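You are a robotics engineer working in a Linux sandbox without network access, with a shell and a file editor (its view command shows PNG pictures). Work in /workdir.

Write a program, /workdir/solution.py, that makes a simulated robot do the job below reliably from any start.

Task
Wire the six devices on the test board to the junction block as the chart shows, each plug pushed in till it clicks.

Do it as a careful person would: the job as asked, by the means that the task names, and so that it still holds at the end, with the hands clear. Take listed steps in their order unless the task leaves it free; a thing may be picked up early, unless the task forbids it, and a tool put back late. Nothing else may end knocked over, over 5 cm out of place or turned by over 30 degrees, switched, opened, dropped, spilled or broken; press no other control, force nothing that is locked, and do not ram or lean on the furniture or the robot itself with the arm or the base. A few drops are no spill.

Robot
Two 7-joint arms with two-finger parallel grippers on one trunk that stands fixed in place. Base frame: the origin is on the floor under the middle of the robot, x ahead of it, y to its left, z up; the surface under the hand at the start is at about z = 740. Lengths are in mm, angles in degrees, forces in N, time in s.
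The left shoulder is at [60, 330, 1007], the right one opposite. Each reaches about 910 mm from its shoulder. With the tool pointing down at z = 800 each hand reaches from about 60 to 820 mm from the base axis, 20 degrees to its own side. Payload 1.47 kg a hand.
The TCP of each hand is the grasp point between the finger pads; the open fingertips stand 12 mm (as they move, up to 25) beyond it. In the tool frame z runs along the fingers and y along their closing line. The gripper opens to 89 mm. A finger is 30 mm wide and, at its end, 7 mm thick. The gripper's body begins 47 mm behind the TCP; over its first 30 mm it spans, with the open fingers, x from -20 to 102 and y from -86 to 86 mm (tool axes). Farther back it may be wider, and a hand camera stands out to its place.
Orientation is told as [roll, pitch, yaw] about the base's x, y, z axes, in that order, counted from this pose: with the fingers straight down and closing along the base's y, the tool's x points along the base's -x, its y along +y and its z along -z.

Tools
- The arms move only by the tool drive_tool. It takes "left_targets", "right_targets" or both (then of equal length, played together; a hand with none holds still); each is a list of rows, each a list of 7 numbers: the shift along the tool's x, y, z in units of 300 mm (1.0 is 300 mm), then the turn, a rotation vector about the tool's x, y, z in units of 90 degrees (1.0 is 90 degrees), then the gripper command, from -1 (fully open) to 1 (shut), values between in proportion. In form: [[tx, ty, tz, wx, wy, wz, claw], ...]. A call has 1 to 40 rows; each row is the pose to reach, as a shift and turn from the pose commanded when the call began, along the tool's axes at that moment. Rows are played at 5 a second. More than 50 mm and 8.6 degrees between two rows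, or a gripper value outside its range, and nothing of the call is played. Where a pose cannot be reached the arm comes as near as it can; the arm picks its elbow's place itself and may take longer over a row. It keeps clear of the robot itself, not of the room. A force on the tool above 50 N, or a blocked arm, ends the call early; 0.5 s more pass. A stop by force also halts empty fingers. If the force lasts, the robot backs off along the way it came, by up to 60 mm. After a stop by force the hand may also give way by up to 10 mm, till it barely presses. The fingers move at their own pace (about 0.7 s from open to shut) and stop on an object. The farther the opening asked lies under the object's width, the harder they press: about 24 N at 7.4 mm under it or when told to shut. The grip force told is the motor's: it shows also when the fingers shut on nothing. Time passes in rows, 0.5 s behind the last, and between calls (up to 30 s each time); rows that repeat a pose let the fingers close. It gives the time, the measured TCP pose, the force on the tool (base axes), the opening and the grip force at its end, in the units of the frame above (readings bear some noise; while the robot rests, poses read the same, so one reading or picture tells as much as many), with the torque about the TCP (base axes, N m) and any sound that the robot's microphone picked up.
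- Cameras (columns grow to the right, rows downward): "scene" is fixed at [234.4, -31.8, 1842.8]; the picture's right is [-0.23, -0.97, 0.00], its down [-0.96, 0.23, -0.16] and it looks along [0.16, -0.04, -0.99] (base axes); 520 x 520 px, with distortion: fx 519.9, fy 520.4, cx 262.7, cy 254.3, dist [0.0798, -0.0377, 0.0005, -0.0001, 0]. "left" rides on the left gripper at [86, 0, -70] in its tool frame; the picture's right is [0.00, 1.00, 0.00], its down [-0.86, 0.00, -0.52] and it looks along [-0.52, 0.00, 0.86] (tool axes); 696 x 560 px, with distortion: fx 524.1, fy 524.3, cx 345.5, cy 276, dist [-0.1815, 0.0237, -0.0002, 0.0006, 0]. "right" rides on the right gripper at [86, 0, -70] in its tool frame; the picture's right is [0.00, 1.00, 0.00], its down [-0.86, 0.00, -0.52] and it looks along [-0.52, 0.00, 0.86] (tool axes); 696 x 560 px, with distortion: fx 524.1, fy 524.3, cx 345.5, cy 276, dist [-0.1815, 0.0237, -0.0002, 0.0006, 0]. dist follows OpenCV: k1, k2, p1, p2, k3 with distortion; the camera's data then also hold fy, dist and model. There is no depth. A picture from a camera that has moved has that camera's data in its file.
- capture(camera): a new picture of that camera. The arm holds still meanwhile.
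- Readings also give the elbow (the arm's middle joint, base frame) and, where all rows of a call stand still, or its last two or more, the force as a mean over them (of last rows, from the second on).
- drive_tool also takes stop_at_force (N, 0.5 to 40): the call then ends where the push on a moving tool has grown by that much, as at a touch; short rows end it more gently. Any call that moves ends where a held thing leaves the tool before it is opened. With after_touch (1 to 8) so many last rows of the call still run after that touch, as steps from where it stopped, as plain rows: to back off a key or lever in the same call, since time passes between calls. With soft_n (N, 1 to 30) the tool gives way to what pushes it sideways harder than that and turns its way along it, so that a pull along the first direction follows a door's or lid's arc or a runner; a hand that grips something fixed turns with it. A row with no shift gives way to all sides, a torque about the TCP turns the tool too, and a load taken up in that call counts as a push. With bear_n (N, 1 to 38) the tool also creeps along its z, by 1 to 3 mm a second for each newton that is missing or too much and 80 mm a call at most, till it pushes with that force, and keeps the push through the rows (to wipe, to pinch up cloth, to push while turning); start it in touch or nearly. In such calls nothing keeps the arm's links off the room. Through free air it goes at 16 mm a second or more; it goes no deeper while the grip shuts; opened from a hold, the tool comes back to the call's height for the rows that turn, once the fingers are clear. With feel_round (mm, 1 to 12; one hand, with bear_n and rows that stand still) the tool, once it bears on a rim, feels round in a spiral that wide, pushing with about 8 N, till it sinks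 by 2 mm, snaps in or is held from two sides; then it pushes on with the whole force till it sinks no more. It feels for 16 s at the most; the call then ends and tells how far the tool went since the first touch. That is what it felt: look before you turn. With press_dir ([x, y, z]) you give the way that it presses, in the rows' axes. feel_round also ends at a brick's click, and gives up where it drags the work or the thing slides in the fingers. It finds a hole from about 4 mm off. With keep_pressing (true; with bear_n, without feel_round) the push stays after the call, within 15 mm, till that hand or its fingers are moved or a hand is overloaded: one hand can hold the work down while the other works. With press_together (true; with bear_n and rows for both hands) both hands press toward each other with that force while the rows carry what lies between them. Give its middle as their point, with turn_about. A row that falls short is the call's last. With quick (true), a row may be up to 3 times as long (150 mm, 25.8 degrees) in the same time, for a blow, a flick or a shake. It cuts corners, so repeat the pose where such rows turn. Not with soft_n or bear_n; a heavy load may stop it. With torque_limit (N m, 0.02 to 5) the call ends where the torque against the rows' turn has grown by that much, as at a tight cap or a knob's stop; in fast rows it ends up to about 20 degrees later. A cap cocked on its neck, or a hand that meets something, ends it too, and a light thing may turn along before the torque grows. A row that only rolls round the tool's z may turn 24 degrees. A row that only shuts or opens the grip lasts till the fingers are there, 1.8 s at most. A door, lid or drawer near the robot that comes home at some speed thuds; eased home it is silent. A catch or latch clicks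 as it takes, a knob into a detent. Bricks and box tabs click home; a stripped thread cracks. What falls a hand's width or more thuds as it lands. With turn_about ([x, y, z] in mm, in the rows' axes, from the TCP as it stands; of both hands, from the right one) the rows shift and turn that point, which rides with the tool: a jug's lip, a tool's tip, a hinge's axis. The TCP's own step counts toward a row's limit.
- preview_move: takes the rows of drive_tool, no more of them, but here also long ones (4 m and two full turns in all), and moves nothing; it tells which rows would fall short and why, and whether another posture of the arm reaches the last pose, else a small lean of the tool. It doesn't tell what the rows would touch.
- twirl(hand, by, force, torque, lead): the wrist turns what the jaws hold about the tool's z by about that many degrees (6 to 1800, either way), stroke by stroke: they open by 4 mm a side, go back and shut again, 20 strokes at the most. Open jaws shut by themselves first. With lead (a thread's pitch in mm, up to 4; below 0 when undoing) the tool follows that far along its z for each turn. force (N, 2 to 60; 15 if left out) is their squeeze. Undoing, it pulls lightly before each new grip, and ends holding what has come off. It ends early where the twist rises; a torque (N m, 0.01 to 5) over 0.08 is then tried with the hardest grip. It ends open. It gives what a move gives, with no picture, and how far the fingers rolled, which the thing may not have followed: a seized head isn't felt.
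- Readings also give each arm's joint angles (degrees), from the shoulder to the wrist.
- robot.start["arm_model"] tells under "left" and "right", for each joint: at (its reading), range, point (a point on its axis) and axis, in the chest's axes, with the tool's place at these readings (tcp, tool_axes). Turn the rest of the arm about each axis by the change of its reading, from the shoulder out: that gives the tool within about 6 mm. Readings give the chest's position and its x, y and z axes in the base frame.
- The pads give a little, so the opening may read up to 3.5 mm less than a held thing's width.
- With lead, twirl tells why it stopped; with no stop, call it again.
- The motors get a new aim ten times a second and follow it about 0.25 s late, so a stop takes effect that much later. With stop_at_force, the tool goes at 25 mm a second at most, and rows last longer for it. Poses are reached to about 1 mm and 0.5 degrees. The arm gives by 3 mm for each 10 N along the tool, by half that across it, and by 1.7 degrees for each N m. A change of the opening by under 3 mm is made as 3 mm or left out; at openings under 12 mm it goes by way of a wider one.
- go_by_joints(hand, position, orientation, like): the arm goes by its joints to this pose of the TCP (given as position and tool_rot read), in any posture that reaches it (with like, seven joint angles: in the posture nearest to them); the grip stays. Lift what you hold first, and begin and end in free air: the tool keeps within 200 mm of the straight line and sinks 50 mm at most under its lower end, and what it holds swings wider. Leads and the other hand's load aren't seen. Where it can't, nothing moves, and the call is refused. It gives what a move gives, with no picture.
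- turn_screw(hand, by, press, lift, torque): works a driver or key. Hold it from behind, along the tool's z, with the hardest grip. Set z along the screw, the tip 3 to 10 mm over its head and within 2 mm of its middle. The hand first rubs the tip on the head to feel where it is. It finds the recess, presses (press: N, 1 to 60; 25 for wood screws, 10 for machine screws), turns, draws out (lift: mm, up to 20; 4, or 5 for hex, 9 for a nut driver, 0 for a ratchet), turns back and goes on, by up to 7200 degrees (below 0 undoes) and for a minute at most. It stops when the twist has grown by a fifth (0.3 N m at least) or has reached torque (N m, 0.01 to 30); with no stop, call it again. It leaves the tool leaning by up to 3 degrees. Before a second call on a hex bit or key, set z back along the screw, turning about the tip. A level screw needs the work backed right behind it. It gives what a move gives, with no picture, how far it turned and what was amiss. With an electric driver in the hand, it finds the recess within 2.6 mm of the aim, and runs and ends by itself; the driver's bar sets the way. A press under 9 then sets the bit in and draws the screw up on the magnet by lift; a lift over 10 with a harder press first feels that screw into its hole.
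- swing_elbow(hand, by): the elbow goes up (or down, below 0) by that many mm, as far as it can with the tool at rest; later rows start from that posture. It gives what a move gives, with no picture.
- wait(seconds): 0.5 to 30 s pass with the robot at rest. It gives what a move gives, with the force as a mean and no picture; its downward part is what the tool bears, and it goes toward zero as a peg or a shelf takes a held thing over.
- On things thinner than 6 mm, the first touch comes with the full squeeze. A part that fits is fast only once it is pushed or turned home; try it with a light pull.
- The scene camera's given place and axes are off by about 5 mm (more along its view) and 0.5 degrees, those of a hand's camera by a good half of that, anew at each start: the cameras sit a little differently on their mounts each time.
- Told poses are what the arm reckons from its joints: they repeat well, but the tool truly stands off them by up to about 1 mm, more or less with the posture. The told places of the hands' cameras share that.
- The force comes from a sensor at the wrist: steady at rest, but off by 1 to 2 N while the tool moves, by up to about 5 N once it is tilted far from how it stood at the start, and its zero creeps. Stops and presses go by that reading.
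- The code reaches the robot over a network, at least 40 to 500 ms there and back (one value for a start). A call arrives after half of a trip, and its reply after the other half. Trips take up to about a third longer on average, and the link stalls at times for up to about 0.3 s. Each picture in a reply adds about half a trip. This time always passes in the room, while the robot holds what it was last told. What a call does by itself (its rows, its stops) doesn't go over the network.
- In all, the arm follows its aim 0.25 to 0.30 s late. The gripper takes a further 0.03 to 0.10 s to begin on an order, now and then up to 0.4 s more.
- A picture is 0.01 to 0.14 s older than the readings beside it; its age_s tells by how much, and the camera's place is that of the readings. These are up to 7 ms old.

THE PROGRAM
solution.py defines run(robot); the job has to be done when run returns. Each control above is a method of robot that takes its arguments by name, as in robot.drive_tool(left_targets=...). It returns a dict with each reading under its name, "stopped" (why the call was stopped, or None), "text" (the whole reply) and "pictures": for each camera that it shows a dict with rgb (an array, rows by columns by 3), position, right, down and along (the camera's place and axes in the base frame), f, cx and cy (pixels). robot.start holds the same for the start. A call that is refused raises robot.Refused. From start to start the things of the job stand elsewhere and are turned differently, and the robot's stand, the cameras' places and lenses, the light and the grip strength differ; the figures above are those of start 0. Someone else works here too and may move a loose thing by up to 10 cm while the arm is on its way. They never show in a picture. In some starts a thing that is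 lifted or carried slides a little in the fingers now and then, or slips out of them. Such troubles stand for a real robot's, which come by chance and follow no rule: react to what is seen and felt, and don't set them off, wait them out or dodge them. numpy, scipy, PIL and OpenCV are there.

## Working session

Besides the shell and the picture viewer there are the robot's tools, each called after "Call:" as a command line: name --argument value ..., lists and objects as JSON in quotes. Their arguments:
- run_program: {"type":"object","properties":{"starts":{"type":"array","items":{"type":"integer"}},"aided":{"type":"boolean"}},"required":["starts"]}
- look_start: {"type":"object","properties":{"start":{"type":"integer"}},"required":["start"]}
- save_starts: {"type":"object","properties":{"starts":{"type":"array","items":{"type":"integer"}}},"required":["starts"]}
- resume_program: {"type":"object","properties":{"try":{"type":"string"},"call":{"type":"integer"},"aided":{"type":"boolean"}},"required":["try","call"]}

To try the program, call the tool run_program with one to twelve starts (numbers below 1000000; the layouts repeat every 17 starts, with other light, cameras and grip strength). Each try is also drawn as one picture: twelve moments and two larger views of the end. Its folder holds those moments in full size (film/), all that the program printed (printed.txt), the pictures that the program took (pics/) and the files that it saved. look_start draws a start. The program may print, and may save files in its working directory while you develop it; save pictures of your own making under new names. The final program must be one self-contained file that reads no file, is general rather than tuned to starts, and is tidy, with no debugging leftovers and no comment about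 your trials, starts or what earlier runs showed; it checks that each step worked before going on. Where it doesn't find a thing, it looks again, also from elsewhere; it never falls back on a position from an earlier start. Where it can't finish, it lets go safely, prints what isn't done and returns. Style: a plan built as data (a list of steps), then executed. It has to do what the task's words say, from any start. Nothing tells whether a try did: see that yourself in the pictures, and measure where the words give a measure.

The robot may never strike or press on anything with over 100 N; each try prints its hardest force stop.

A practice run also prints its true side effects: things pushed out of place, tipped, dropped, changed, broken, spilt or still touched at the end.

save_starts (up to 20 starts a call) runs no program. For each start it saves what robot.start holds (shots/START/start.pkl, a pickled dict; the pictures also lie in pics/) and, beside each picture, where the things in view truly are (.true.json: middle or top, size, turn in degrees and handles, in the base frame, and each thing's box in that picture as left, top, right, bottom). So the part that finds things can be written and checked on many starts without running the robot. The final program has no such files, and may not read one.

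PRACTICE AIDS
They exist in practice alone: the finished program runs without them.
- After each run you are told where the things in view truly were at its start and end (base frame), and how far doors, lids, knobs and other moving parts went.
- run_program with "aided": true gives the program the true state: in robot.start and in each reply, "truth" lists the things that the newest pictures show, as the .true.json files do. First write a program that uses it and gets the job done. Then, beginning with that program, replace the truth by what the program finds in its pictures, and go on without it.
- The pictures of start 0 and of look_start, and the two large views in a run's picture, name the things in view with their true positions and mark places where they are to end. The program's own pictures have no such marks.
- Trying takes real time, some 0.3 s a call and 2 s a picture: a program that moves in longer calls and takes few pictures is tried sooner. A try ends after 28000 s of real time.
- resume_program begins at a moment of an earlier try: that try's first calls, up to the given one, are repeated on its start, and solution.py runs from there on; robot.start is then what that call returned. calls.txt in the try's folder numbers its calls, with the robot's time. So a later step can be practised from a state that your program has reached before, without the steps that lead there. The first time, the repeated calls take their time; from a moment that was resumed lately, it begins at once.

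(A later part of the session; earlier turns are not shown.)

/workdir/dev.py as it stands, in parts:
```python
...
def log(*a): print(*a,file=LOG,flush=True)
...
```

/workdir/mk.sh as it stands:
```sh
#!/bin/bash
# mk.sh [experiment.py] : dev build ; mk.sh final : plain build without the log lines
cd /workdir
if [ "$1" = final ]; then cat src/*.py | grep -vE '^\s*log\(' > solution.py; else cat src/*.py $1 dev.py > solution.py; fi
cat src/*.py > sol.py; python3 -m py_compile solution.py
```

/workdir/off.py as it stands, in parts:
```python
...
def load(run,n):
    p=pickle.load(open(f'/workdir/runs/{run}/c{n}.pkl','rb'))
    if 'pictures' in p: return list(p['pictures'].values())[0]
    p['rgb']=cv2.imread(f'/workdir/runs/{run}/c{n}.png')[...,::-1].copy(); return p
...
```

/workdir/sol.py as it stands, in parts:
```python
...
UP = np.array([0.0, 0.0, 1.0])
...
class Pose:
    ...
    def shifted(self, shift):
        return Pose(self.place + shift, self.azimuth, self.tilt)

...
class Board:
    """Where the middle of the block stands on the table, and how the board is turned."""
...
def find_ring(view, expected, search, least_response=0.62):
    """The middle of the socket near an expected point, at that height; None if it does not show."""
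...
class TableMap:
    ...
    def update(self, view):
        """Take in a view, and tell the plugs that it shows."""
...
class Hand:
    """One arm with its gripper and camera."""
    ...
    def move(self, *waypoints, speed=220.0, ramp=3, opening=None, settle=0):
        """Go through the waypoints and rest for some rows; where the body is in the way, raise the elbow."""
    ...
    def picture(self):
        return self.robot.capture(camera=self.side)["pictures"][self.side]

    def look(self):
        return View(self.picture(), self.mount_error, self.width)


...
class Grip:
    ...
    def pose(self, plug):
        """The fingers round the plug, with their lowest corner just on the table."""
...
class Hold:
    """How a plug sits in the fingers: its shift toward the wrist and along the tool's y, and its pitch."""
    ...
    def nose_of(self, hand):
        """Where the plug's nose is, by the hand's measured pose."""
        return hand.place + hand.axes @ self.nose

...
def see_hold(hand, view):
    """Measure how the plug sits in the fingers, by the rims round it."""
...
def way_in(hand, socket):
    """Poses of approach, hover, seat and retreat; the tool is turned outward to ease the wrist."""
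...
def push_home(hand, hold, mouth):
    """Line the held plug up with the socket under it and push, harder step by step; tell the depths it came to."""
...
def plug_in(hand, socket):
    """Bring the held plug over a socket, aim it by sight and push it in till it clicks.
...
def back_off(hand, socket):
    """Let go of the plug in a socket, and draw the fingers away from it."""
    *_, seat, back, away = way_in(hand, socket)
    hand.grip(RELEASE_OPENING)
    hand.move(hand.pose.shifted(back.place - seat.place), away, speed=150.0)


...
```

View /workdir/tmp/a.png

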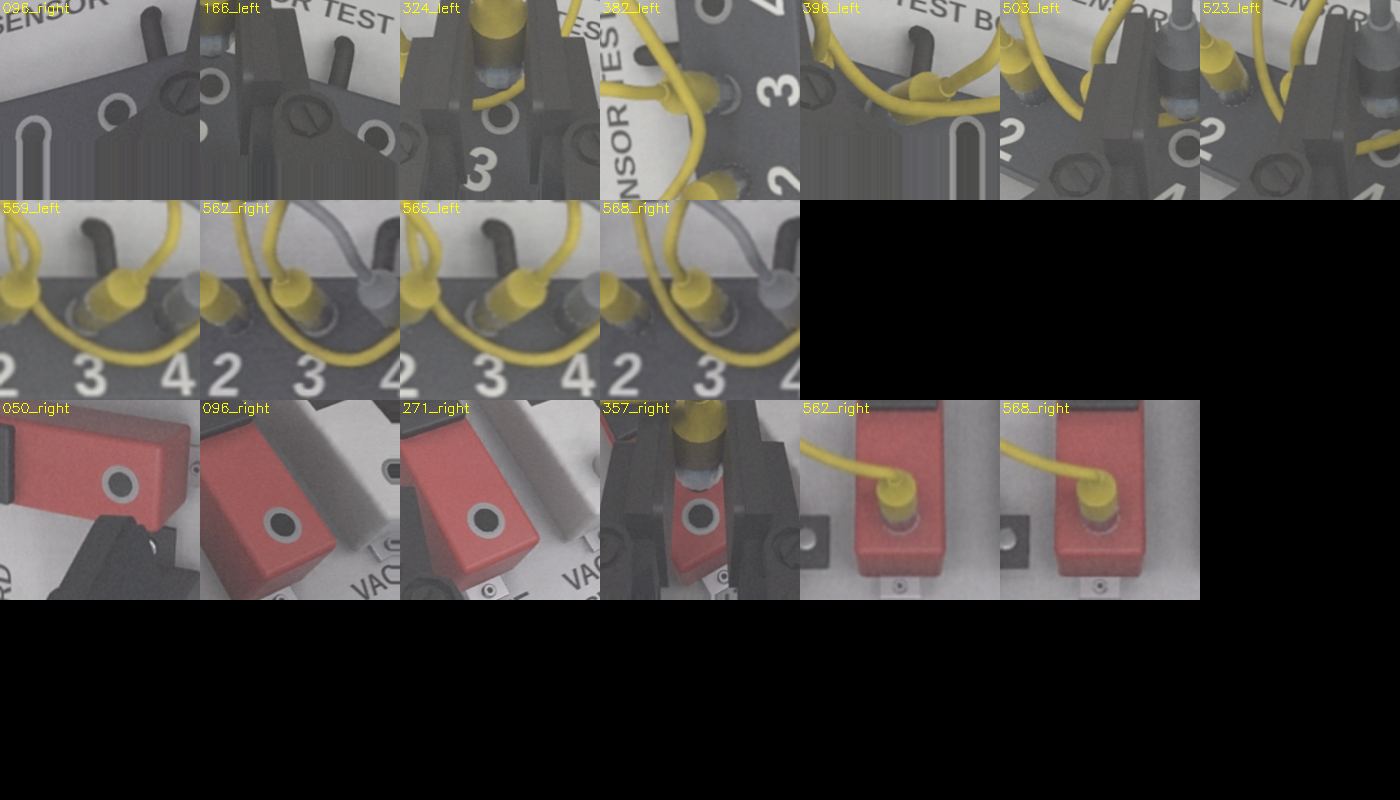

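```bash
cd /workdir && sed -n '/^class Hand/,$p' src/40_hand.py; cat dev.py
```

```text
class Hand:
    """One arm with its gripper and camera."""

    def __init__(self, robot, side):
        self.robot, self.side = robot, side
        self.outward = 1.0 if side == "left" else -1.0
        self.arm = ArmModel(robot.start["arm_model"][side], np.array(robot.start["chest position"]))
        self.reply = robot.start
        self.mount_error = np.zeros(6)
        self.board = None
        self.opening = FULL_OPENING
        self.sounds = ""
        self.rest = Pose(np.array([380.0, self.outward * 540.0, TABLE_Z + 330.0]), self.outward * 20.0, CAMERA_LEAN)
        self.pose = Pose(self.place, 0.0, 0.0)
        self.resume_from_readings()

    def reading(self, name):
        return np.array(self.reply[f"{self.side}_{name}"])

    @property
    def place(self):
        return self.reading("position")

    @property
    def force(self):
        return self.reading("ft_force")

    @property
    def width(self):
        return float(self.reading("width"))

    @property
    def holds(self):
        return self.opening == 0.0 and self.width > 1.5

    @property
    def axes(self):
        return Rotation.from_euler("xyz", self.reading("tool_rot"), degrees=True).as_matrix() @ FINGERS_DOWN

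    def resume_from_readings(self):
        """Take the measured pose as the commanded one, as the robot does after a stop."""
        axes = self.aimed_axes = self.axes
        azimuth = self.pose.azimuth + wrap(azimuth_of(axes[:, 1]) + 90.0 - self.pose.azimuth)
        self.pose = Pose(self.place, azimuth, np.degrees(np.arctan2(axes[2, 0], -axes[2, 2])))

    def heading(self, point):
        return azimuth_of(point - self.arm.shoulder)

    def stretch(self, point):
        """How far a point lies beyond the arm's easy reach."""
        return max(np.linalg.norm(point - self.arm.shoulder) - EASY_REACH, 0.0)

    def reaches(self, poses, least_ease=5.0):
        return self.arm.best_posture(poses)[1] > least_ease

    def play(self, poses, **options):
        """Play poses as rows; True if all of them were played."""
        claw = 1.0 - 2.0 * self.opening / FULL_OPENING
        for first in range(0, len(poses), 40):
            part, back = poses[first:first + 40], self.aimed_axes.T
            rows = [[*(back @ (pose.place - self.pose.place) / 300.0),
                     *(Rotation.from_matrix(back @ pose.axes).as_rotvec(degrees=True) / 90.0), claw]
                    for pose in part]
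            try:
                self.reply = self.robot.drive_tool(**{f"{self.side}_targets": np.array(rows).tolist()}, **options)
            except self.robot.Refused as refusal:
                raise Trouble(f"a move of the {self.side} hand was refused ({refusal})") from refusal
            self.pose, self.aimed_axes = part[-1], part[-1].axes
            self.sounds += "".join(line for line in self.reply["text"].splitlines() if line.startswith("heard"))
            if self.reply["stopped"] or "out of reach" in self.reply["text"]:
                self.resume_from_readings()
                return False
        return True

    def path(self, waypoints, speed, ramp=3):
        """Rows through the waypoints at no more than this speed (mm/s), which builds up over some rows."""
        corners = [self.pose, *waypoints]
        lengths = [max(start.rows_to(end, speed), 1e-3) for start, end in zip(corners, waypoints)]
        ends = np.cumsum([0.0, *lengths])
        count = int(np.ceil(ends[-1] + ramp - 1.0)) if ends[-1] > 0.5 else 1
        pace = np.minimum(np.minimum(np.arange(1, count + 1), np.arange(count, 0, -1)), ramp)
        rows = []
        for along in np.cumsum(pace) / pace.sum() * ends[-1]:
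            leg = min(np.searchsorted(ends, along) - 1, len(lengths) - 1)
            rows.append(corners[leg].toward(corners[leg + 1], (along - ends[leg]) / lengths[leg]))
        return rows

    def move(self, *waypoints, speed=220.0, ramp=3, opening=None, settle=0):
        """Go through the waypoints and rest for some rows; where the body is in the way, raise the elbow."""
        if opening is not None:
            self.opening = opening
        for lift in (100.0, None):
            if self.play(self.path(waypoints, speed, ramp) + [waypoints[-1]] * settle):
                return
            if not lift or "robot's body" not in self.reply["text"]:
                raise Trouble(f"the {self.side} hand did not arrive ({self.reply['stopped'] or 'out of reach'})")
            with suppress(self.robot.Refused):
                self.reply = self.robot.swing_elbow(hand=self.side, by=lift)

    def touch(self, goal, force=3.0):
        """Creep toward the goal; True if something is met on the way."""
        return not self.play(self.path([goal], 11.0, 1), stop_at_force=force)

    def grip(self, opening):
        """Set the fingers and tell the opening that they came to."""
        self.opening = opening
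        self.play([self.pose])
        return self.width

    def swing(self, pose, joints):
        """Go through free air by the joints; False if the arm finds no way."""
        orientation = Rotation.from_matrix(pose.axes @ FINGERS_DOWN.T).as_euler("xyz", degrees=True)
        try:
            self.reply = self.robot.go_by_joints(hand=self.side, position=pose.place.tolist(),
                                                 orientation=orientation.tolist(), like=np.degrees(joints).tolist())
        except self.robot.Refused:
            return False
        self.pose = pose
        self.resume_from_readings()
        return True

    def swing_to(self, pose, *ahead):
        """Go to a pose, into a posture that suits the poses ahead; if need be, by way of a plain pose."""
        joints, _ = self.arm.best_posture([pose, *ahead])
        if not self.swing(pose, joints):
            plain = Pose(np.array([420.0, self.outward * 330.0, TABLE_Z + 330.0]), 0.0, 0.0)
            self.swing(plain, self.arm.posture(plain, 0.0))
            if not self.swing(pose, joints):
                self.move(pose)

    def prepare(self, *ahead):
        """Change the posture where the present one would not do for the poses ahead."""
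        path = [self.pose, *ahead]
        ease = self.arm.ease_along(np.radians(self.reading("joint angles")), path)
        if ease < 12.0:
            joints, most = self.arm.best_posture(path)
            if most > ease + 3.0:
                self.swing(self.pose, joints)

    def rise(self):
        if self.place[2] < TRAVEL_Z - 10.0:
            self.move(self.pose.at_height(TRAVEL_Z))

    @property
    def parked(self):
        return np.linalg.norm(self.place - self.rest.place) < 20.0

    def park(self):
        if not self.parked:
            self.rise()
            self.swing_to(self.rest)

    def picture(self):
        return self.robot.capture(camera=self.side)["pictures"][self.side]

    def look(self):
        return View(self.picture(), self.mount_error, self.width)


# ---- dev instrumentation
np.set_printoptions(suppress=True,precision=1,linewidth=200)
import pickle,sys,time
T0=time.time(); CAP=1000
LOG=open('log.txt','w')
def log(*a): print(*a,file=LOG,flush=True)
class Spy:
    def __init__(s,r): s.r=r; s.start=r.start; s.Refused=r.Refused; s.n=0; s.truth=r.start.get('truth'); s.pics=[]; s.last=r.start
    def __getattr__(s,name):
        f=getattr(s.r,name)
        def g(**kw):
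            s.n+=1
            if s.last['t']>CAP and not(name=='capture' and kw['camera']=='scene'): raise RuntimeError('time cap')
            fr=sys._getframe(1); who=[]
            while fr and len(who)<3:
                if fr.f_code.co_name not in('play','move','picture','look','<listcomp>','<genexpr>','<lambda>'): who.append(fr.f_code.co_name)
                fr=fr.f_back
            who='<'.join(who[:2])
            try: r=f(**kw)
            except s.Refused as e: log(s.n,who,name,'REFUSED',e); raise
            if name=='capture':
                pic=r['pictures'][kw['camera']]
                cv2.imwrite(f'c{s.n}.png',pic['rgb'][...,::-1])
                pickle.dump(dict({k:v for k,v in pic.items() if k!='rgb'},truth=r.get('truth',s.truth),who=who,cam=kw['camera'],reading={k:v for k,v in s.last.items() if k not in('pictures','truth')}),open(f'c{s.n}.pkl','wb'))
                log(s.n,who,'capture',kw['camera'])
                if 'lay_tail' in who:
                    v=View(pic)
                    for t in r.get('truth',[]):
                        q=(np.array(t['centre'])-v.place)@v.axes
                        if 'plug' in t['name'] and t['centre'][2]>755 and q[2]>200 and np.abs(q[:2]).max()<90: log('HANG',q,t['centre'])
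                return r
            if name=='preview_move': log(s.n,who,'preview',r['text']); return r
            s.last=r
            if 'truth' in r: s.truth=r['truth']
            extra=[l[:150] for l in r['text'].split('\n') if not l.startswith(('t:','left_','right_','chest','left joints','right joints'))]
            for h in('left','right'):
                if kw.get('hand')==h or h+'_targets' in kw:
                    log(s.n,who,h[0].upper(),f"t{r['t']:.0f}/{time.time()-T0:.0f}",np.array(r[h+'_position']),np.round(r[h+'_tool_rot']).astype(int),'F',np.array(r[h+'_ft_force']),'w',r[h+'_width'],'j',np.round(r[h+'_joint angles']).astype(int),extra or '')
            if name=='wait': log(s.n,who,'wait',r['left_ft_force'],r['right_ft_force'],extra or '')
            return r
        return g
_run=run
def run(robot): _run(Spy(robot))
```

```bash
cd /workdir && for r in 033_start111 026_start64 028_start74; do echo $r; paste <(grep capture runs/$r/calls.txt) <(ls runs/$r/pics/*.png | grep -v /000_ | sed 's/.*\///' | sort -n) | awk '{printf "%s:%s  ", $1, $5}' | fold -w 220; echo; done; sed -n 222,262p runs/033_start111/calls.txt | tr '\n' ';'; ls tmp/e*.py
```

```text
033_start111
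3:004_right.png  6:008_right.png  8:011_right.png  10:013_right.png  12:015_right.png  17:022_left.png  19:025_left.png  21:028_left.png  23:030_left.png  26:034_left.png  28:037_left.png  30:039_left.png  33:043_right.p
ng  35:046_right.png  38:050_right.png  51:067_right.png  64:083_right.png  66:086_right.png  68:088_right.png  70:090_right.png  72:093_right.png  74:095_right.png  77:099_left.png  79:101_left.png  94:120_right.png  10
9:137_right.png  117:146_right.png  131:162_right.png  133:164_right.png  136:168_left.png  138:170_left.png  141:173_left.png  154:188_left.png  168:204_left.png  176:213_left.png  191:229_left.png  193:231_left.png  19
6:234_right.png  198:236_right.png  201:240_right.png  214:254_right.png  236:278_right.png  244:286_right.png  256:299_right.png  258:301_right.png  261:304_left.png  263:306_left.png  266:310_left.png  279:324_left.png
  291:336_left.png  308:354_right.png  316:363_right.png  331:379_right.png  333:381_right.png  337:385_left.png  339:387_left.png  343:391_right.png  356:405_right.png  372:422_left.png  380:430_left.png  395:446_left.p
ng  397:448_left.png  401:452_right.png  403:454_right.png  407:458_left.png  420:472_left.png  433:486_left.png  448:501_left.png  459:513_left.png  467:521_left.png  480:534_left.png  483:538_right.png  486:541_left.pn
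g  489:544_right.png  
026_start64
3:004_right.png  6:008_right.png  8:011_right.png  10:013_right.png  12:015_right.png  17:022_left.png  19:025_left.png  21:027_left.png  23:029_left.png  26:033_left.png  29:037_right.png  31:040_right.png  33:042_right
.png  36:046_left.png  38:049_left.png  42:054_right.png  57:075_right.png  71:092_right.png  74:096_right.png  82:107_right.png  94:121_right.png  96:123_right.png  99:126_left.png  101:129_left.png  104:132_left.png  1
18:150_left.png  132:165_left.png  134:167_left.png  136:170_left.png  138:172_left.png  140:174_left.png  142:176_left.png  145:180_right.png  147:182_right.png  162:199_left.png  176:214_left.png  184:223_left.png  197
:237_left.png  199:239_left.png  202:243_right.png  204:245_right.png  207:248_right.png  220:262_right.png  233:276_right.png  242:286_right.png  260:305_right.png  262:307_right.png  265:310_left.png  267:312_left.png 
 270:316_left.png  286:333_right.png  300:348_right.png  308:356_right.png  322:371_right.png  324:373_right.png  327:376_left.png  329:378_left.png  332:381_left.png  345:395_left.png  357:408_left.png  371:423_left.png
  380:432_left.png  391:444_left.png  393:446_left.png  396:449_right.png  398:451_right.png  402:455_left.png  415:469_left.png  427:481_left.png  436:491_left.png  448:503_left.png  451:506_right.png  454:510_left.png 
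 457:513_right.png  
028_start74
3:004_right.png  6:008_right.png  8:011_right.png  10:013_right.png  12:016_right.png  17:022_left.png  19:025_left.png  21:027_left.png  23:030_left.png  26:033_left.png  28:036_left.png  30:039_left.png  33:043_right.p
ng  35:046_right.png  38:050_right.png  52:071_right.png  64:086_right.png  72:096_right.png  83:109_right.png  85:111_right.png  88:115_left.png  90:118_left.png  93:121_left.png  107:139_left.png  121:155_left.png  130
:166_left.png  142:179_left.png  144:181_left.png  147:184_right.png  149:187_right.png  152:190_right.png  165:205_right.png  176:217_right.png  178:219_right.png  180:221_right.png  182:223_right.png  184:225_right.png
  186:228_right.png  189:231_left.png  191:233_left.png  206:250_right.png  217:262_right.png  225:271_right.png  236:282_right.png  238:284_right.png  241:288_left.png  243:290_left.png  246:293_left.png  260:308_left.p
ng  275:324_left.png  298:349_right.png  306:357_right.png  319:371_right.png  321:373_right.png  325:377_left.png  327:379_left.png  330:382_left.png  343:396_left.png  355:409_left.png  364:418_left.png  376:431_left.p
ng  378:433_left.png  381:436_right.png  383:438_right.png  387:442_left.png  400:456_left.png  415:472_left.png  417:474_left.png  419:476_left.png  421:478_left.png  423:480_left.png  425:482_left.png  428:485_right.pn
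g  430:487_right.png  445:503_left.png  464:523_left.png  479:538_left.png  487:546_left.png  499:559_left.png  502:562_right.png  505:565_left.png  508:568_right.png  
222 433.9 s drive_tool;223 435.2 s drive_tool;224 436.5 s drive_tool;225 437.9 s drive_tool;226 439.2 s drive_tool;227 440.5 s drive_tool;228 441.8 s drive_tool;229 443.1 s drive_tool;230 444.4 s drive_tool;231 445.8 s drive_tool;232 447.3 s drive_tool;233 449.7 s drive_tool;234 453.3 s go_by_joints;235 454.8 s drive_tool;236 455.0 s capture;237 458.6 s drive_tool;238 461.7 s drive_tool;239 462.6 s drive_tool;240 463.7 s drive_tool;241 465.4 s drive_tool;242 468.8 s drive_tool;243 470.9 s drive_tool;244 471.1 s capture;245 473.9 s drive_tool;246 475.6 s drive_tool;247 476.9 s drive_tool;248 478.3 s drive_tool;249 479.6 s drive_tool;250 480.9 s drive_tool;251 482.2 s drive_tool;252 483.7 s drive_tool;253 486.1 s drive_tool;254 489.2 s go_by_joints;255 490.7 s drive_tool;256 490.9 s capture;257 493.8 s go_by_joints;258 494.0 s capture;259 496.8 s go_by_joints;260 499.7 s go_by_joints;261 499.9 s capture;262 503.5 s go_by_joints;tmp/e.py
tmp/ed1.py
tmp/ed2.py
tmp/ed3.py
tmp/ed4.py
tmp/ed5.py
```

```bash
cd /workdir && export OMP_NUM_THREADS=1 && grep -E "^(213|241|274) " runs/033_start111/calls.txt runs/026_start64/calls.txt runs/028_start74/calls.txt | cut -c1-80; python - <<'E'
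import pickle,numpy as np
C=pickle.load(open('tmp/newcal.pk','rb'))
import re
def t(run,n): return float([l for l in open(f'runs/{run}/calls.txt') if l.split()[0]==str(n)][0].split()[1])
cases={t(r,n):(side,s,[np.asarray(x).tolist() for x in C[r][side]]) for r,n,side,s in (('033_start111',213,'right','vacuum switch'),('026_start64',241,'right','vacuum switch'),('028_start74',274,'left','port 3'))}
open('tmp/cases.py','w').write(f'''
CASES={cases!r}
def setup(robot):
    side,socket,(m,o,y)=CASES[min(CASES,key=lambda t:abs(t-robot.start['t']))]
    hand=Hand(robot,side); hand.opening=0.0; hand.mount_error=np.array(m); hand.board=Board(np.array(o),y)
    return hand,socket
def truth(hand,socket):
    hand.picture()
    log('TRUTH',[(np.array(t['centre'])-hand.board.socket(socket)).round(1) for t in hand.robot.truth or [] if 'plug' in t['name'] and np.linalg.norm(np.array(t['centre'])-hand.board.socket(socket))<32])
''')
print(cases.keys())
E
cat > tmp/e1.py <<'E'
_press=press
LAST={}
def press(hand,hold,mouth,free,push,lean=0.0):
    LAST.update(hold=hold,mouth=mouth,free=free); _press(hand,hold,mouth,free,push,lean)
    if 'snap' in hand.sounds: truth(hand,LAST['s'])
def run(robot):
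    hand,socket=setup(robot); LAST['s']=socket
    plug_in(hand,socket)
    for push in (0.0,-3.0,-3.0,-5.0,-5.0,2.0):
        press(hand,LAST['hold'],LAST['mouth'],LAST['free'],push)
    back_off(hand,socket); truth(hand,socket)
E
cat tmp/cases.py tmp/e1.py > tmp/e.py; ./mk.sh tmp/e.py
```

```text
runs/033_start111/calls.txt:213 421.4 s drive_tool
runs/033_start111/calls.txt:241 465.4 s drive_tool
runs/033_start111/calls.txt:274 527.7 s drive_tool
runs/026_start64/calls.txt:213 397.3 s drive_tool
runs/026_start64/calls.txt:241 452.4 s drive_tool
runs/026_start64/calls.txt:274 506.3 s drive_tool
runs/028_start74/calls.txt:213 488.8 s drive_tool
runs/028_start74/calls.txt:241 550.6 s capture
runs/028_start74/calls.txt:274 636.1 s drive_tool
dict_keys([421.4, 452.4, 636.1])
```

Call:
resume_program --try "033_start111" --call 213 --aided true

```text
start 111: the program ran to its end; ended at 485 s after 50 calls; force stops 0; side effects: none; picture: runs/034_start111/film.png
truly, at the start (base frame, mm): yellow lead middle [544.0, 290.0, 743.0]; yellow plug middle [470.0, 402.0, 747.0], turned 25.0 degrees; yellow plug middle [509.0, 419.0, 747.0], turned -156.0 degrees; grey lead middle [450.0, -150.0, 743.0]; grey plug middle [435.0, -17.0, 747.0], turned 177.0 degrees; grey plug middle [477.0, -19.0, 747.0], turned 175.0 degrees; grey lead middle [479.0, -419.0, 743.0]; grey plug middle [429.0, -295.0, 747.0], turned -167.0 degrees; grey plug middle [469.0, -285.0, 747.0], turned -168.0 degrees; yellow lead middle [573.0, 120.0, 743.0]; yellow plug middle [529.0, 229.0, 747.0], turned 39.0 degrees; yellow plug middle [562.0, 255.0, 747.0], turned 34.0 degrees; grey lead middle [579.0, -131.0, 743.0]; grey plug middle [554.0, -11.0, 747.0], turned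 -157.0 degrees; grey plug middle [568.0, 7.0, 748.0], turned 168.0 degrees; grey lead middle [577.0, -395.0, 743.0]
truly, at the end (base frame, mm): yellow lead middle [719.0, 117.0, 823.0]; yellow plug middle [668.0, 1.0, 795.0], turned 29.0 degrees; yellow plug middle [660.0, 240.0, 809.0], turned -136.0 degrees; grey lead middle [637.0, -364.0, 781.0]; grey plug middle [454.0, -385.0, 748.0], turned 92.0 degrees; grey plug middle [660.0, -264.0, 799.0], turned -17.0 degrees; grey lead middle [673.0, -244.0, 825.0]; grey plug middle [668.0, -101.0, 795.0], turned 87.0 degrees; grey plug middle [660.0, -340.0, 799.0], turned -40.0 degrees; yellow lead middle [576.0, 304.0, 748.0]; yellow plug middle [460.0, 344.0, 748.0], turned 88.0 degrees; yellow plug middle [506.0, 425.0, 748.0], turned -119.0 degrees; grey lead middle [579.0, -131.0, 743.0]; grey plug middle [554.0, -11.0, 747.0], turned -157.0 degrees; grey plug middle [568.0, 7.0, 748.0], turned 24.0 degrees; grey lead middle [577.0, -394.0, 743.0]
```

```bash
cd /workdir && ./mk.sh final; grep -E "^(PUSH|TRUTH|HOLD|RING|DROP)" runs/034_start111/log.txt | cut -c1-200
```

```text
HOLD [-0.8  0.8 -1. ] -0.72
RING vacuum switch [0.4 0.3 0. ]
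PUSH 7.0 0.0 [-0.3  0.1 -1.3] [-1.6 -1.   5.2] 
PUSH 12.0 0.0 [-0.2  0.2 -2.6] [-1.6 -1.4  9.8] 
PUSH 16.0 0.0 [ 0.3  0.3 -3.4] [-0.4 -0.7 14.8] 
PUSH 19.0 0.0 [ 0.3  0.3 -3.8] [-1.4 -2.3 19.3] 
PUSH 20.5 0.0 [ 0.1  0.3 -5.3] [-0.3 -1.  18.1] 
PUSH 20.5 1.5 [ 0.2  0.3 -5.3] [-2.3 -1.7 21. ] 
PUSH 20.5 -1.5 [-0.1  0.4 -5.4] [-0.  -0.6 19.9] 
PUSH 21.0 3.0 [-0.1  0.4 -5.3] [-3.2 -1.4 21.4] 
PUSH 21.0 -3.0 [-0.   0.3 -5.4] [-0.7 -0.2 20.3] 
PUSH 24.0 0.0 [-0.5  0.1 -6. ] [-0.4 -0.3 22.6] 
PUSH 27.0 0.0 [-2.4  0.4 -9.2] [-3.2 -1.5 25.4] 
PUSH 30.0 0.0 [-2.   0.5 -9.6] [-5.4 -2.7 29.9] 
PUSH 4.0 0.0 [-2.5 -0.  -7.9] [-4.2  3.6  4.9] 
HOLD [-1.8  0.8  2. ] -0.77
RING vacuum switch [ 0.1  0.3 -0. ]
PUSH 7.0 0.0 [ 0.5 -0.1 -3.8] [0.1 0.6 5.4] 
PUSH 12.0 0.0 [ 0.5  0.1 -5.7] [2.4 0.3 8.1] 
PUSH 16.0 0.0 [ 0.4  0.2 -6.8] [ 3.7 -0.4 11.8] 
PUSH 19.0 0.0 [ -0.1   0.2 -11.3] [ 5.7  0.5 10.8] heard: snap
TRUTH [array([-0.7,  1.4, 14.3])]
PUSH 4.0 0.0 [ -0.1   0.2 -11.2] [6.2 2.  4.8] heard: snap
TRUTH [array([-1.7,  2.4, 14.3])]
PUSH 0.0 0.0 [ -0.1   0.1 -11.2] [ 6.8  2.9 -0.7] heard: snap
TRUTH [array([-1.7,  2.4, 14.3])]
PUSH -3.0 0.0 [ -0.1   0.1 -11.2] [ 6.8  2.3 -3.1] heard: snap
TRUTH [array([-1.7,  2.4, 14.3])]
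PUSH -3.0 0.0 [ -0.2   0.  -11.2] [ 5.3  0.6 -2.4] heard: snap
TRUTH [array([-1.7,  2.4, 14.3])]
PUSH -5.0 0.0 [ -0.2   0.1 -11.1] [ 3.6  0.  -2.9] heard: snap
TRUTH [array([-0.7,  2.4, 14.3])]
PUSH -5.0 0.0 [ -0.2   0.1 -11.2] [ 5.   0.9 -6.3] heard: snap
TRUTH [array([-0.7,  2.4, 14.3])]
PUSH 2.0 0.0 [ -0.3   0.1 -11.1] [ 4.  -0.7  1.2] heard: snap
TRUTH [array([-0.7,  2.4, 14.3])]
TRUTH [array([-0.7,  2.4, 14.3])]
```

```bash
cd /workdir && python - <<'E'
import glob,re,collections,numpy as np
# pushes per insertion from the call lists: runs of ~equal short drive_tool calls after a capture
H=collections.Counter(); long=[]
for run in sorted(glob.glob('runs/0[23][2368]_start*')):
    n=int(run[5:8])
    if n not in (26,28,32,33): continue
    L=[(int(l.split()[0]),float(l.split()[1]),l.split()[3]) for l in open(run+'/calls.txt')]
    i=0
    for i,(k,t,w) in enumerate(L):
        if w!='capture': continue
        j=i+1
        while j<len(L) and L[j][2]=='drive_tool': j+=1
        d=np.diff([x[1] for x in L[i:j]])
        if len(d)<6: continue
        # longest run of steady calls
        best=0;cur=0
        for x in d:
            cur=cur+1 if 1.1<=x<=2.0 else 0
            best=max(best,cur)
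        if best>=5:
            H[best]+=1
            if best>=11: long.append((run[5:],k,best,len(d)))
print(sorted(H.items())); print(long)
E
for s in 86 87 88 89 90 92; do grep -E "^PUSH" runs/031_start$s/log.txt | awk '/snap/ && $2!="4.0" {printf "%s/%s ", $2,$3} END{print ""}'; done; ls -d runs/*/log.txt | wc -l; cat runs/0[12]*/log.txt | grep -E "^PUSH" | awk '/snap/ && $2!="4.0" {print $2"/"$3}' | sort | uniq -c | sort -k2 -n | tr '\n' ';'
```

```text
[(5, 16), (6, 55), (7, 119), (8, 117), (9, 95), (10, 124), (11, 21), (12, 6), (13, 1), (14, 3), (15, 1), (16, 2), (17, 3), (18, 2)]
[('026_start61', 351, 11, 13), ('026_start62', 129, 11, 13), ('026_start63', 112, 11, 13), ('026_start63', 171, 14, 16), ('026_start64', 242, 13, 15), ('026_start67', 398, 11, 12), ('026_start68', 506, 17, 19), ('028_start71', 86, 11, 13), ('028_start72', 320, 12, 14), ('028_start72', 358, 11, 13), ('028_start73', 336, 12, 14), ('028_start74', 275, 16, 19), ('028_start74', 445, 15, 18), ('028_start75', 456, 12, 14), ('028_start78', 237, 12, 14), ('028_start78', 427, 14, 16), ('028_start79', 353, 16, 22), ('028_start79', 426, 17, 18), ('032_start101', 122, 11, 12), ('032_start101', 310, 14, 16), ('032_start93', 240, 11, 12), ('032_start93', 263, 11, 12), ('032_start93', 276, 11, 12), ('032_start93', 289, 11, 14), ('032_start93', 519, 11, 12), ('032_start93', 542, 12, 18), ('032_start94', 235, 11, 13), ('032_start96', 459, 11, 13), ('033_start105', 386, 12, 14), ('033_start106', 365, 11, 13), ('033_start108', 160, 11, 12), ('033_start108', 173, 11, 13), ('033_start108', 284, 18, 24), ('033_start108', 508, 11, 12), ('033_start108', 854, 11, 12), ('033_start108', 867, 18, 20), ('033_start109', 95, 11, 13), ('033_start111', 214, 17, 19), ('033_start111', 291, 11, 13)]
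19.0/0.0 16.0/0.0 19.0/0.0 
16.0/0.0 19.0/0.0 16.0/0.0 19.0/0.0 19.0/0.0 
19.0/0.0 19.0/0.0 19.0/0.0 19.0/0.0 19.0/0.0 19.0/0.0 
20.5/0.0 19.0/0.0 19.0/0.0 
19.0/0.0 16.0/0.0 19.0/0.0 19.0/0.0 19.0/0.0 
16.0/0.0 19.0/0.0 19.0/0.0 19.0/0.0 19.0/0.0 
89
```

```bash
cd /workdir && export OMP_NUM_THREADS=1 && cat > tmp/e1.py <<'E'
def run(robot):
    hand,socket=setup(robot)
    hover=way_in(hand,socket)[1]; hand.pose=hover; hand.aimed_axes=hover.axes
    view=hand.look(); hold,mouth=see_hold(hand,view),find_ring(view,hand.board.socket(socket),3.0)
    free=[]
    global press,PUSHES
    PUSHES=PUSHES+((30.0,1.5),(33.0,0.0),(36.0,0.0))
    _press=press
    def press(hand,hold,mouth,fr,push,lean=0.0):
        free[:]=[fr]; _press(hand,hold,mouth,fr,push,lean)
    push_home(hand,hold,mouth); truth(hand,socket)
    for push in (-5.0,-5.0,-5.0,2.0):
        press(hand,hold,mouth,free[0],push); truth(hand,socket)
E
cat tmp/cases.py tmp/e1.py > tmp/e.py; ./mk.sh tmp/e.py
```

```text
(no output)
```

Call:
resume_program --try "033_start111" --call 213 --aided true

```text
start 111: the program ran to its end; ended at 454 s after 28 calls; force stops 0; side effects: tb grey1 b is still touched; picture: runs/035_start111/film.png
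truly, at the start (base frame, mm): yellow lead middle [544.0, 290.0, 743.0]; yellow plug middle [470.0, 402.0, 747.0], turned 25.0 degrees; yellow plug middle [509.0, 419.0, 747.0], turned -156.0 degrees; grey lead middle [450.0, -150.0, 743.0]; grey plug middle [435.0, -17.0, 747.0], turned 177.0 degrees; grey plug middle [477.0, -19.0, 747.0], turned 175.0 degrees; grey lead middle [479.0, -419.0, 743.0]; grey plug middle [429.0, -295.0, 747.0], turned -167.0 degrees; grey plug middle [469.0, -285.0, 747.0], turned -168.0 degrees; yellow lead middle [573.0, 120.0, 743.0]; yellow plug middle [529.0, 229.0, 747.0], turned 39.0 degrees; yellow plug middle [562.0, 255.0, 747.0], turned 34.0 degrees; grey lead middle [579.0, -131.0, 743.0]; grey plug middle [554.0, -11.0, 747.0], turned -157.0 degrees; grey plug middle [568.0, 7.0, 748.0], turned 168.0 degrees; grey lead middle [577.0, -395.0, 743.0]
truly, at the end (base frame, mm): yellow lead middle [719.0, 117.0, 823.0]; yellow plug middle [668.0, 1.0, 795.0], turned 29.0 degrees; yellow plug middle [660.0, 240.0, 809.0], turned -136.0 degrees; grey lead middle [637.0, -364.0, 781.0]; grey plug middle [454.0, -386.0, 748.0], turned 92.0 degrees; grey plug middle [660.0, -265.0, 799.0], turned -18.0 degrees; grey lead middle [675.0, -245.0, 825.0]; grey plug middle [668.0, -101.0, 795.0], turned 87.0 degrees; grey plug middle [660.0, -340.0, 799.0], turned -40.0 degrees; yellow lead middle [576.0, 304.0, 748.0]; yellow plug middle [460.0, 344.0, 748.0], turned 88.0 degrees; yellow plug middle [506.0, 425.0, 748.0], turned -119.0 degrees; grey lead middle [579.0, -131.0, 743.0]; grey plug middle [554.0, -11.0, 747.0], turned -157.0 degrees; grey plug middle [568.0, 7.0, 748.0], turned 24.0 degrees; grey lead middle [577.0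, -394.0, 743.0]
```

```bash
cd /workdir && ./mk.sh final; grep -E "^(PUSH|TRUTH|HOLD|RING|DROP)" runs/035_start111/log.txt | cut -c1-200
```

```text
HOLD [-0.8  1.2 -0.5] -0.72
PUSH 7.0 0.0 [-0.2  0.1 -0.8] [-2.4 -1.5  5.8] 
PUSH 12.0 0.0 [-0.2  0.2 -2.5] [-1.8 -1.5  9.9] 
PUSH 16.0 0.0 [-0.2  0.2 -3.3] [-1.3 -2.1 14.7] 
PUSH 19.0 0.0 [ 0.1  0.2 -4.9] [-1.8 -1.9 16.5] 
PUSH 20.5 0.0 [-0.2  0.3 -5.1] [-1.9 -2.3 21.6] 
PUSH 20.5 1.5 [-0.2  0.3 -5. ] [-3.2 -1.6 20.6] 
PUSH 20.5 -1.5 [-0.3  0.2 -5.1] [-2.  -0.2 19.6] 
PUSH 21.0 3.0 [-0.1  0.3 -5.1] [-5.  -1.9 22.4] 
PUSH 21.0 -3.0 [-0.3  0.1 -5.2] [-1.2  0.9 19. ] 
PUSH 24.0 0.0 [-0.6  0.4 -5.4] [-3.  -1.8 24.5] 
PUSH 27.0 0.0 [-1.1  0.3 -6.6] [-3.6 -1.2 25.3] 
PUSH 30.0 0.0 [ -0.8  -0.1 -11. ] [-0.6  0.3 23.6] heard: snap
PUSH 4.0 0.0 [ -0.7  -0.1 -11.1] [1.2 4.6 3.2] heard: snap
TRUTH [array([-0.7,  1.4, 14.3])]
PUSH -5.0 0.0 [ -0.7  -0.3 -11. ] [ 1.8  5.3 -5.2] heard: snap
TRUTH [array([-0.7,  1.4, 14.3])]
PUSH -5.0 0.0 [ -0.7  -0.3 -11. ] [-2.1  2.1 -3.3] heard: snap
TRUTH [array([-0.7,  1.4, 14.3])]
PUSH -5.0 0.0 [ -0.6  -0.3 -10.9] [-2.7  1.4 -4.6] heard: snap
TRUTH [array([-0.7,  1.4, 14.3])]
PUSH 2.0 0.0 [ -0.7  -0.3 -11. ] [-5.3 -0.6  2.4] heard: snap
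TRUTH [array([-0.7,  1.4, 14.3])]
```

```bash
cd /workdir && sed -n 213,234p runs/033_start111/calls.txt | tr '\n' ';'; echo; grep -E "push_home|press" runs/035_start111/log.txt | head -5 | cut -c1-170
```

```text
213 421.4 s drive_tool;214 421.5 s capture;215 424.3 s drive_tool;216 425.6 s drive_tool;217 427.0 s drive_tool;218 428.7 s drive_tool;219 430.0 s drive_tool;220 431.3 s drive_tool;221 432.6 s drive_tool;222 433.9 s drive_tool;223 435.2 s drive_tool;224 436.5 s drive_tool;225 437.9 s drive_tool;226 439.2 s drive_tool;227 440.5 s drive_tool;228 441.8 s drive_tool;229 443.1 s drive_tool;230 444.4 s drive_tool;231 445.8 s drive_tool;232 447.3 s drive_tool;233 449.7 s drive_tool;234 453.3 s go_by_joints;
2 push_home<run R t424/15 [ 641.3 -254.7  825.7] [  0  70 150] F [-0.1  0.3 -0.1] w 14.8 j [  20   28    2  124 -116   56  153] 
3 push_home<run R t426/18 [ 642.  -254.6  825.8] [  0  70 150] F [-0.4  0.1  0. ] w 14.8 j [  20   28    2  124 -116   56  153] 
4 push_home<run R t427/20 [ 642.  -254.6  825.9] [  0  70 150] F [-0.4  0.   0. ] w 14.8 j [  20   28    2  124 -116   56  153] 
5 push_home<run R t428/24 [ 642.9 -252.9  826. ] [  0  70 150] F [ 0.1  0.  -0.2] w 14.8 j [  22   28    0  124 -116   55  153] 
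6 push_home<run R t430/28 [ 641.8 -253.5  820.9] [  0  71 150] F [-2.6  0.   4.6] w 14.8 j [  22   29    0  124 -116   56  154] 
```

```bash
cd /workdir && export OMP_NUM_THREADS=1 && cat > tmp/e1.py <<'E'
def run(robot):
    hand,socket=setup(robot)
    hold=Hold(-0.8,1.2,-0.5); mouth=hand.board.socket(socket)+[0.4,0.3,0]; free=np.array([-0.4,0.0,0.0])
    log('START',hold.nose_of(hand)-mouth,hand.force,robot.start['text'][-200:]); truth(hand,socket)
    for push in (-5.0,-5.0):
        press(hand,hold,mouth,free,push); truth(hand,socket)
    hand.move(hand.pose.shifted(22.0*UP),speed=40.0); truth(hand,socket)
    global AIMS
    AIMS=AIMS[1:]
    plug_in(hand,socket); truth(hand,socket)
    back_off(hand,socket); truth(hand,socket)
E
cat tmp/cases.py tmp/e1.py > tmp/e.py; ./mk.sh tmp/e.py
```

```text
(no output)
```

Call:
resume_program --try "033_start111" --call 231 --aided true

```text
start 111: the program crashed; ended at 475 s after 22 calls; force stops 0; side effects: tb grey1 b is still touched; picture: runs/036_start111/film.png
truly, at the start (base frame, mm): yellow lead middle [544.0, 290.0, 743.0]; yellow plug middle [470.0, 402.0, 747.0], turned 25.0 degrees; yellow plug middle [509.0, 419.0, 747.0], turned -156.0 degrees; grey lead middle [450.0, -150.0, 743.0]; grey plug middle [435.0, -17.0, 747.0], turned 177.0 degrees; grey plug middle [477.0, -19.0, 747.0], turned 175.0 degrees; grey lead middle [479.0, -419.0, 743.0]; grey plug middle [429.0, -295.0, 747.0], turned -167.0 degrees; grey plug middle [469.0, -285.0, 747.0], turned -168.0 degrees; yellow lead middle [573.0, 120.0, 743.0]; yellow plug middle [529.0, 229.0, 747.0], turned 39.0 degrees; yellow plug middle [562.0, 255.0, 747.0], turned 34.0 degrees; grey lead middle [579.0, -131.0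, 743.0]; grey plug middle [554.0, -11.0, 747.0], turned -157.0 degrees; grey plug middle [568.0, 7.0, 748.0], turned 168.0 degrees; grey lead middle [577.0, -395.0, 743.0]
truly, at the end (base frame, mm): yellow lead middle [719.0, 117.0, 823.0]; yellow plug middle [668.0, 1.0, 795.0], turned 29.0 degrees; yellow plug middle [660.0, 240.0, 809.0], turned -136.0 degrees; grey lead middle [588.0, -351.0, 796.0]; grey plug middle [455.0, -382.0, 748.0], turned 93.0 degrees; grey plug middle [507.0, -315.0, 809.0], turned -18.0 degrees; grey lead middle [673.0, -243.0, 826.0]; grey plug middle [668.0, -101.0, 795.0], turned 87.0 degrees; grey plug middle [660.0, -340.0, 799.0], turned -40.0 degrees; yellow lead middle [576.0, 304.0, 748.0]; yellow plug middle [460.0, 344.0, 748.0], turned 88.0 degrees; yellow plug middle [506.0, 425.0, 748.0], turned -119.0 degrees; grey lead middle [579.0, -131.0, 743.0]; grey plug middle [554.0, -11.0, 747.0], turned -157.0 degrees; grey plug middle [568.0, 7.0, 748.0], turned 24.0 degrees; grey lead middle [577.0, -394.0, 743.0]
Traceback (most recent call last):
  File "solution.py", line 1753, in run
    def run(robot): _run(Spy(robot))
                    ~~~~^^^^^^^^^^^^
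  File "solution.py", line 1707, in run
    plug_in(hand,socket); truth(hand,socket)
    ~~~~~~~^^^^^^^^^^^^^
  File "solution.py", line 1175, in plug_in
    raise Trouble(f"the plug did not click into the {socket}")
<run_path>.Trouble: the plug did not click into the vacuum switch
```

```bash
cd /workdir && ./mk.sh final; grep -E "^(START|PUSH|TRUTH|HOLD|RING|DROP|heard)" runs/036_start111/log.txt | cut -c1-200; cat runs/036_start111/printed.txt | tail -5
```

```text
START [149.9  48.2  -6.2] [-0.6  4.7  7. ] 239.3, -259.0, 1234.2]
TRUTH []
PUSH -5.0 0.0 [105.8 115.4  -1.4] [-0.4  4.1  0.7] heard: pop
TRUTH []
PUSH -5.0 0.0 [104.3 112.5   2.2] [-0.1  0.3 -0.2] heard: pop
TRUTH []
TRUTH []
HOLD [-1. -2.  0.] -0.85
RING vacuum switch None
PUSH 7.0 0.0 [ -2.4  -0.2 -10.6] [-0.1  0.2  0.5] 
PUSH 12.0 0.0 [ -2.4  -0.2 -14.9] [-0.   0.1  0.4] 
PUSH 16.0 0.0 [ -1.9  -0.1 -20.2] [-0.2  0.4  0.7] 
PUSH 4.0 0.0 [ -2.1  -0.  -22.5] [0.1 0.2 0.4] 
    plug_in(hand,socket); truth(hand,socket)
    ~~~~~~~^^^^^^^^^^^^^
  File "solution.py", line 1175, in plug_in
    raise Trouble(f"the plug did not click into the {socket}")
<run_path>.Trouble: the plug did not click into the vacuum switch
```

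```bash
cd /workdir && export OMP_NUM_THREADS=1 && sed -i 's/key=lambda t:abs(t-robot.start\[.t.\])/key=lambda t:t/' tmp/cases.py && grep -h -o "heard: [a-z ,]*" runs/*/log.txt | sort | uniq -c | sort -rn | head; grep -H "heard: [a-z, ]*pop" runs/*/log.txt | grep -v 036_ | awk '{print $1,$2,$4}' | cut -c1-90 | head -30; cat tmp/cases.py tmp/e1.py > tmp/e.py; ./mk.sh tmp/e.py
```

```text
    788 heard: snap
    102 heard: pop
     21 heard: thud
      6 heard: thud, thud
      1 heard: thud, thud, thud
      1 heard: pop, pop, pop
      1 heard: pop, pop
runs/009_start7/log.txt:19 raw<run t122/155
runs/014_start10/log.txt:16 run<run t250/389
runs/014_start10/log.txt:32 run<run t276/438
runs/014_start10/log.txt:40 run<run t289/468
runs/014_start10/log.txt:56 run<run t315/521
runs/014_start10/log.txt:64 run<run t328/551
runs/015_start0/log.txt:270 unplug<begin_again t565/1051
runs/015_start0/log.txt:307 unplug<begin_again t646/1200
runs/015_start0/log.txt:345 unplug<begin_again t732/1359
runs/015_start0/log.txt:383 unplug<begin_again t814/1505
runs/015_start0/log.txt:467 unplug<begin_again t1002/1812
runs/015_start0/log.txt:556 unplug<begin_again t1175/2078
runs/015_start0/log.txt:942 unplug<begin_again t2020/3347
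runs/015_start0/log.txt:963 plug_in<lay_and_plug_in t2062/3468
runs/015_start1/log.txt:217 unplug<begin_again t369/771
runs/015_start1/log.txt:581 unplug<begin_again t979/2020
runs/015_start1/log.txt:617 unplug<begin_again t1046/2119
runs/015_start1/log.txt:674 unplug<begin_again t1146/2324
runs/015_start1/log.txt:755 unplug<begin_again t1289/2578
runs/015_start10/log.txt:147 unplug<begin_again t300/544
runs/015_start10/log.txt:357 unplug<begin_again t715/1295
runs/015_start10/log.txt:584 unplug<begin_again t1150/2014
runs/015_start2/log.txt:161 unplug<begin_again t291/576
runs/015_start2/log.txt:200 unplug<begin_again t363/737
runs/015_start2/log.txt:239 unplug<begin_again t437/885
runs/015_start2/log.txt:407 unplug<begin_again t734/1476
runs/015_start2/log.txt:446 unplug<begin_again t805/1615
runs/015_start2/log.txt:706 unplug<begin_again t1268/2292
runs/015_start3/log.txt:170 unplug<begin_again t316/620
runs/015_start7/log.txt:235 unplug<begin_again t404/787
```

Call:
resume_program --try "033_start111" --call 231 --aided true

```text
start 111: the program ran to its end; ended at 475 s after 23 calls; force stops 0; side effects: none; picture: runs/037_start111/film.png
truly, at the start (base frame, mm): yellow lead middle [544.0, 290.0, 743.0]; yellow plug middle [470.0, 402.0, 747.0], turned 25.0 degrees; yellow plug middle [509.0, 419.0, 747.0], turned -156.0 degrees; grey lead middle [450.0, -150.0, 743.0]; grey plug middle [435.0, -17.0, 747.0], turned 177.0 degrees; grey plug middle [477.0, -19.0, 747.0], turned 175.0 degrees; grey lead middle [479.0, -419.0, 743.0]; grey plug middle [429.0, -295.0, 747.0], turned -167.0 degrees; grey plug middle [469.0, -285.0, 747.0], turned -168.0 degrees; yellow lead middle [573.0, 120.0, 743.0]; yellow plug middle [529.0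, 229.0, 747.0], turned 39.0 degrees; yellow plug middle [562.0, 255.0, 747.0], turned 34.0 degrees; grey lead middle [579.0, -131.0, 743.0]; grey plug middle [554.0, -11.0, 747.0], turned -157.0 degrees; grey plug middle [568.0, 7.0, 748.0], turned 168.0 degrees; grey lead middle [577.0, -395.0, 743.0]
truly, at the end (base frame, mm): yellow lead middle [719.0, 117.0, 823.0]; yellow plug middle [668.0, 1.0, 795.0], turned 29.0 degrees; yellow plug middle [660.0, 240.0, 809.0], turned -136.0 degrees; grey lead middle [638.0, -364.0, 781.0]; grey plug middle [456.0, -385.0, 748.0], turned 93.0 degrees; grey plug middle [660.0, -265.0, 799.0], turned -18.0 degrees; grey lead middle [674.0, -245.0, 825.0]; grey plug middle [668.0, -101.0, 795.0], turned 87.0 degrees; grey plug middle [660.0, -340.0, 799.0], turned -40.0 degrees; yellow lead middle [576.0, 304.0, 748.0]; yellow plug middle [460.0, 344.0, 748.0], turned 88.0 degrees; yellow plug middle [506.0, 425.0, 748.0], turned -119.0 degrees; grey lead middle [579.0, -131.0, 743.0]; grey plug middle [554.0, -11.0, 747.0], turned -157.0 degrees; grey plug middle [568.0, 7.0, 748.0], turned 24.0 degrees; grey lead middle [577.0, -394.0, 743.0]
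```

```bash
cd /workdir && ./mk.sh final; grep -E "^(START|PUSH|TRUTH|HOLD|RING|DROP|heard)" runs/037_start111/log.txt | cut -c1-200; cat runs/037_start111/printed.txt | tail -5
```

```text
START [-1.3  0.6 -6.8] [-0.6  4.7  7. ] 239.3, -259.0, 1234.2]
TRUTH [array([-1.7,  2.4, 18.3])]
PUSH -5.0 0.0 [-1.2 -0.5 -4.9] [-4.5  4.2 -1.8] 
TRUTH [array([-0.7,  1.4, 20.3])]
PUSH -5.0 0.0 [-0.3 -0.6 -4.3] [-5.8  2.7 -2.6] 
TRUTH [array([ 0.3,  1.4, 21.3])]
TRUTH []
HOLD [-1.8  0.8 -2. ] -0.8
RING vacuum switch [ 0.5  0.2 -0. ]
PUSH 7.0 0.0 [ 0.5  0.1 -3.4] [-0.2 -1.8  6.1] 
PUSH 12.0 0.0 [ 0.5  0.3 -4.9] [ 1.8 -0.3  8.6] 
PUSH 16.0 0.0 [ 0.4  0.2 -6.1] [ 2.3 -0.5 13.1] 
PUSH 19.0 0.0 [  0.3   0.2 -10.5] [ 4.9 -0.7 11.4] heard: snap
PUSH 4.0 0.0 [  0.3   0.2 -10.4] [6.6 1.6 4. ] heard: snap
TRUTH [array([-0.7,  1.4, 14.3])]
TRUTH [array([-0.7,  1.4, 14.3])]
```

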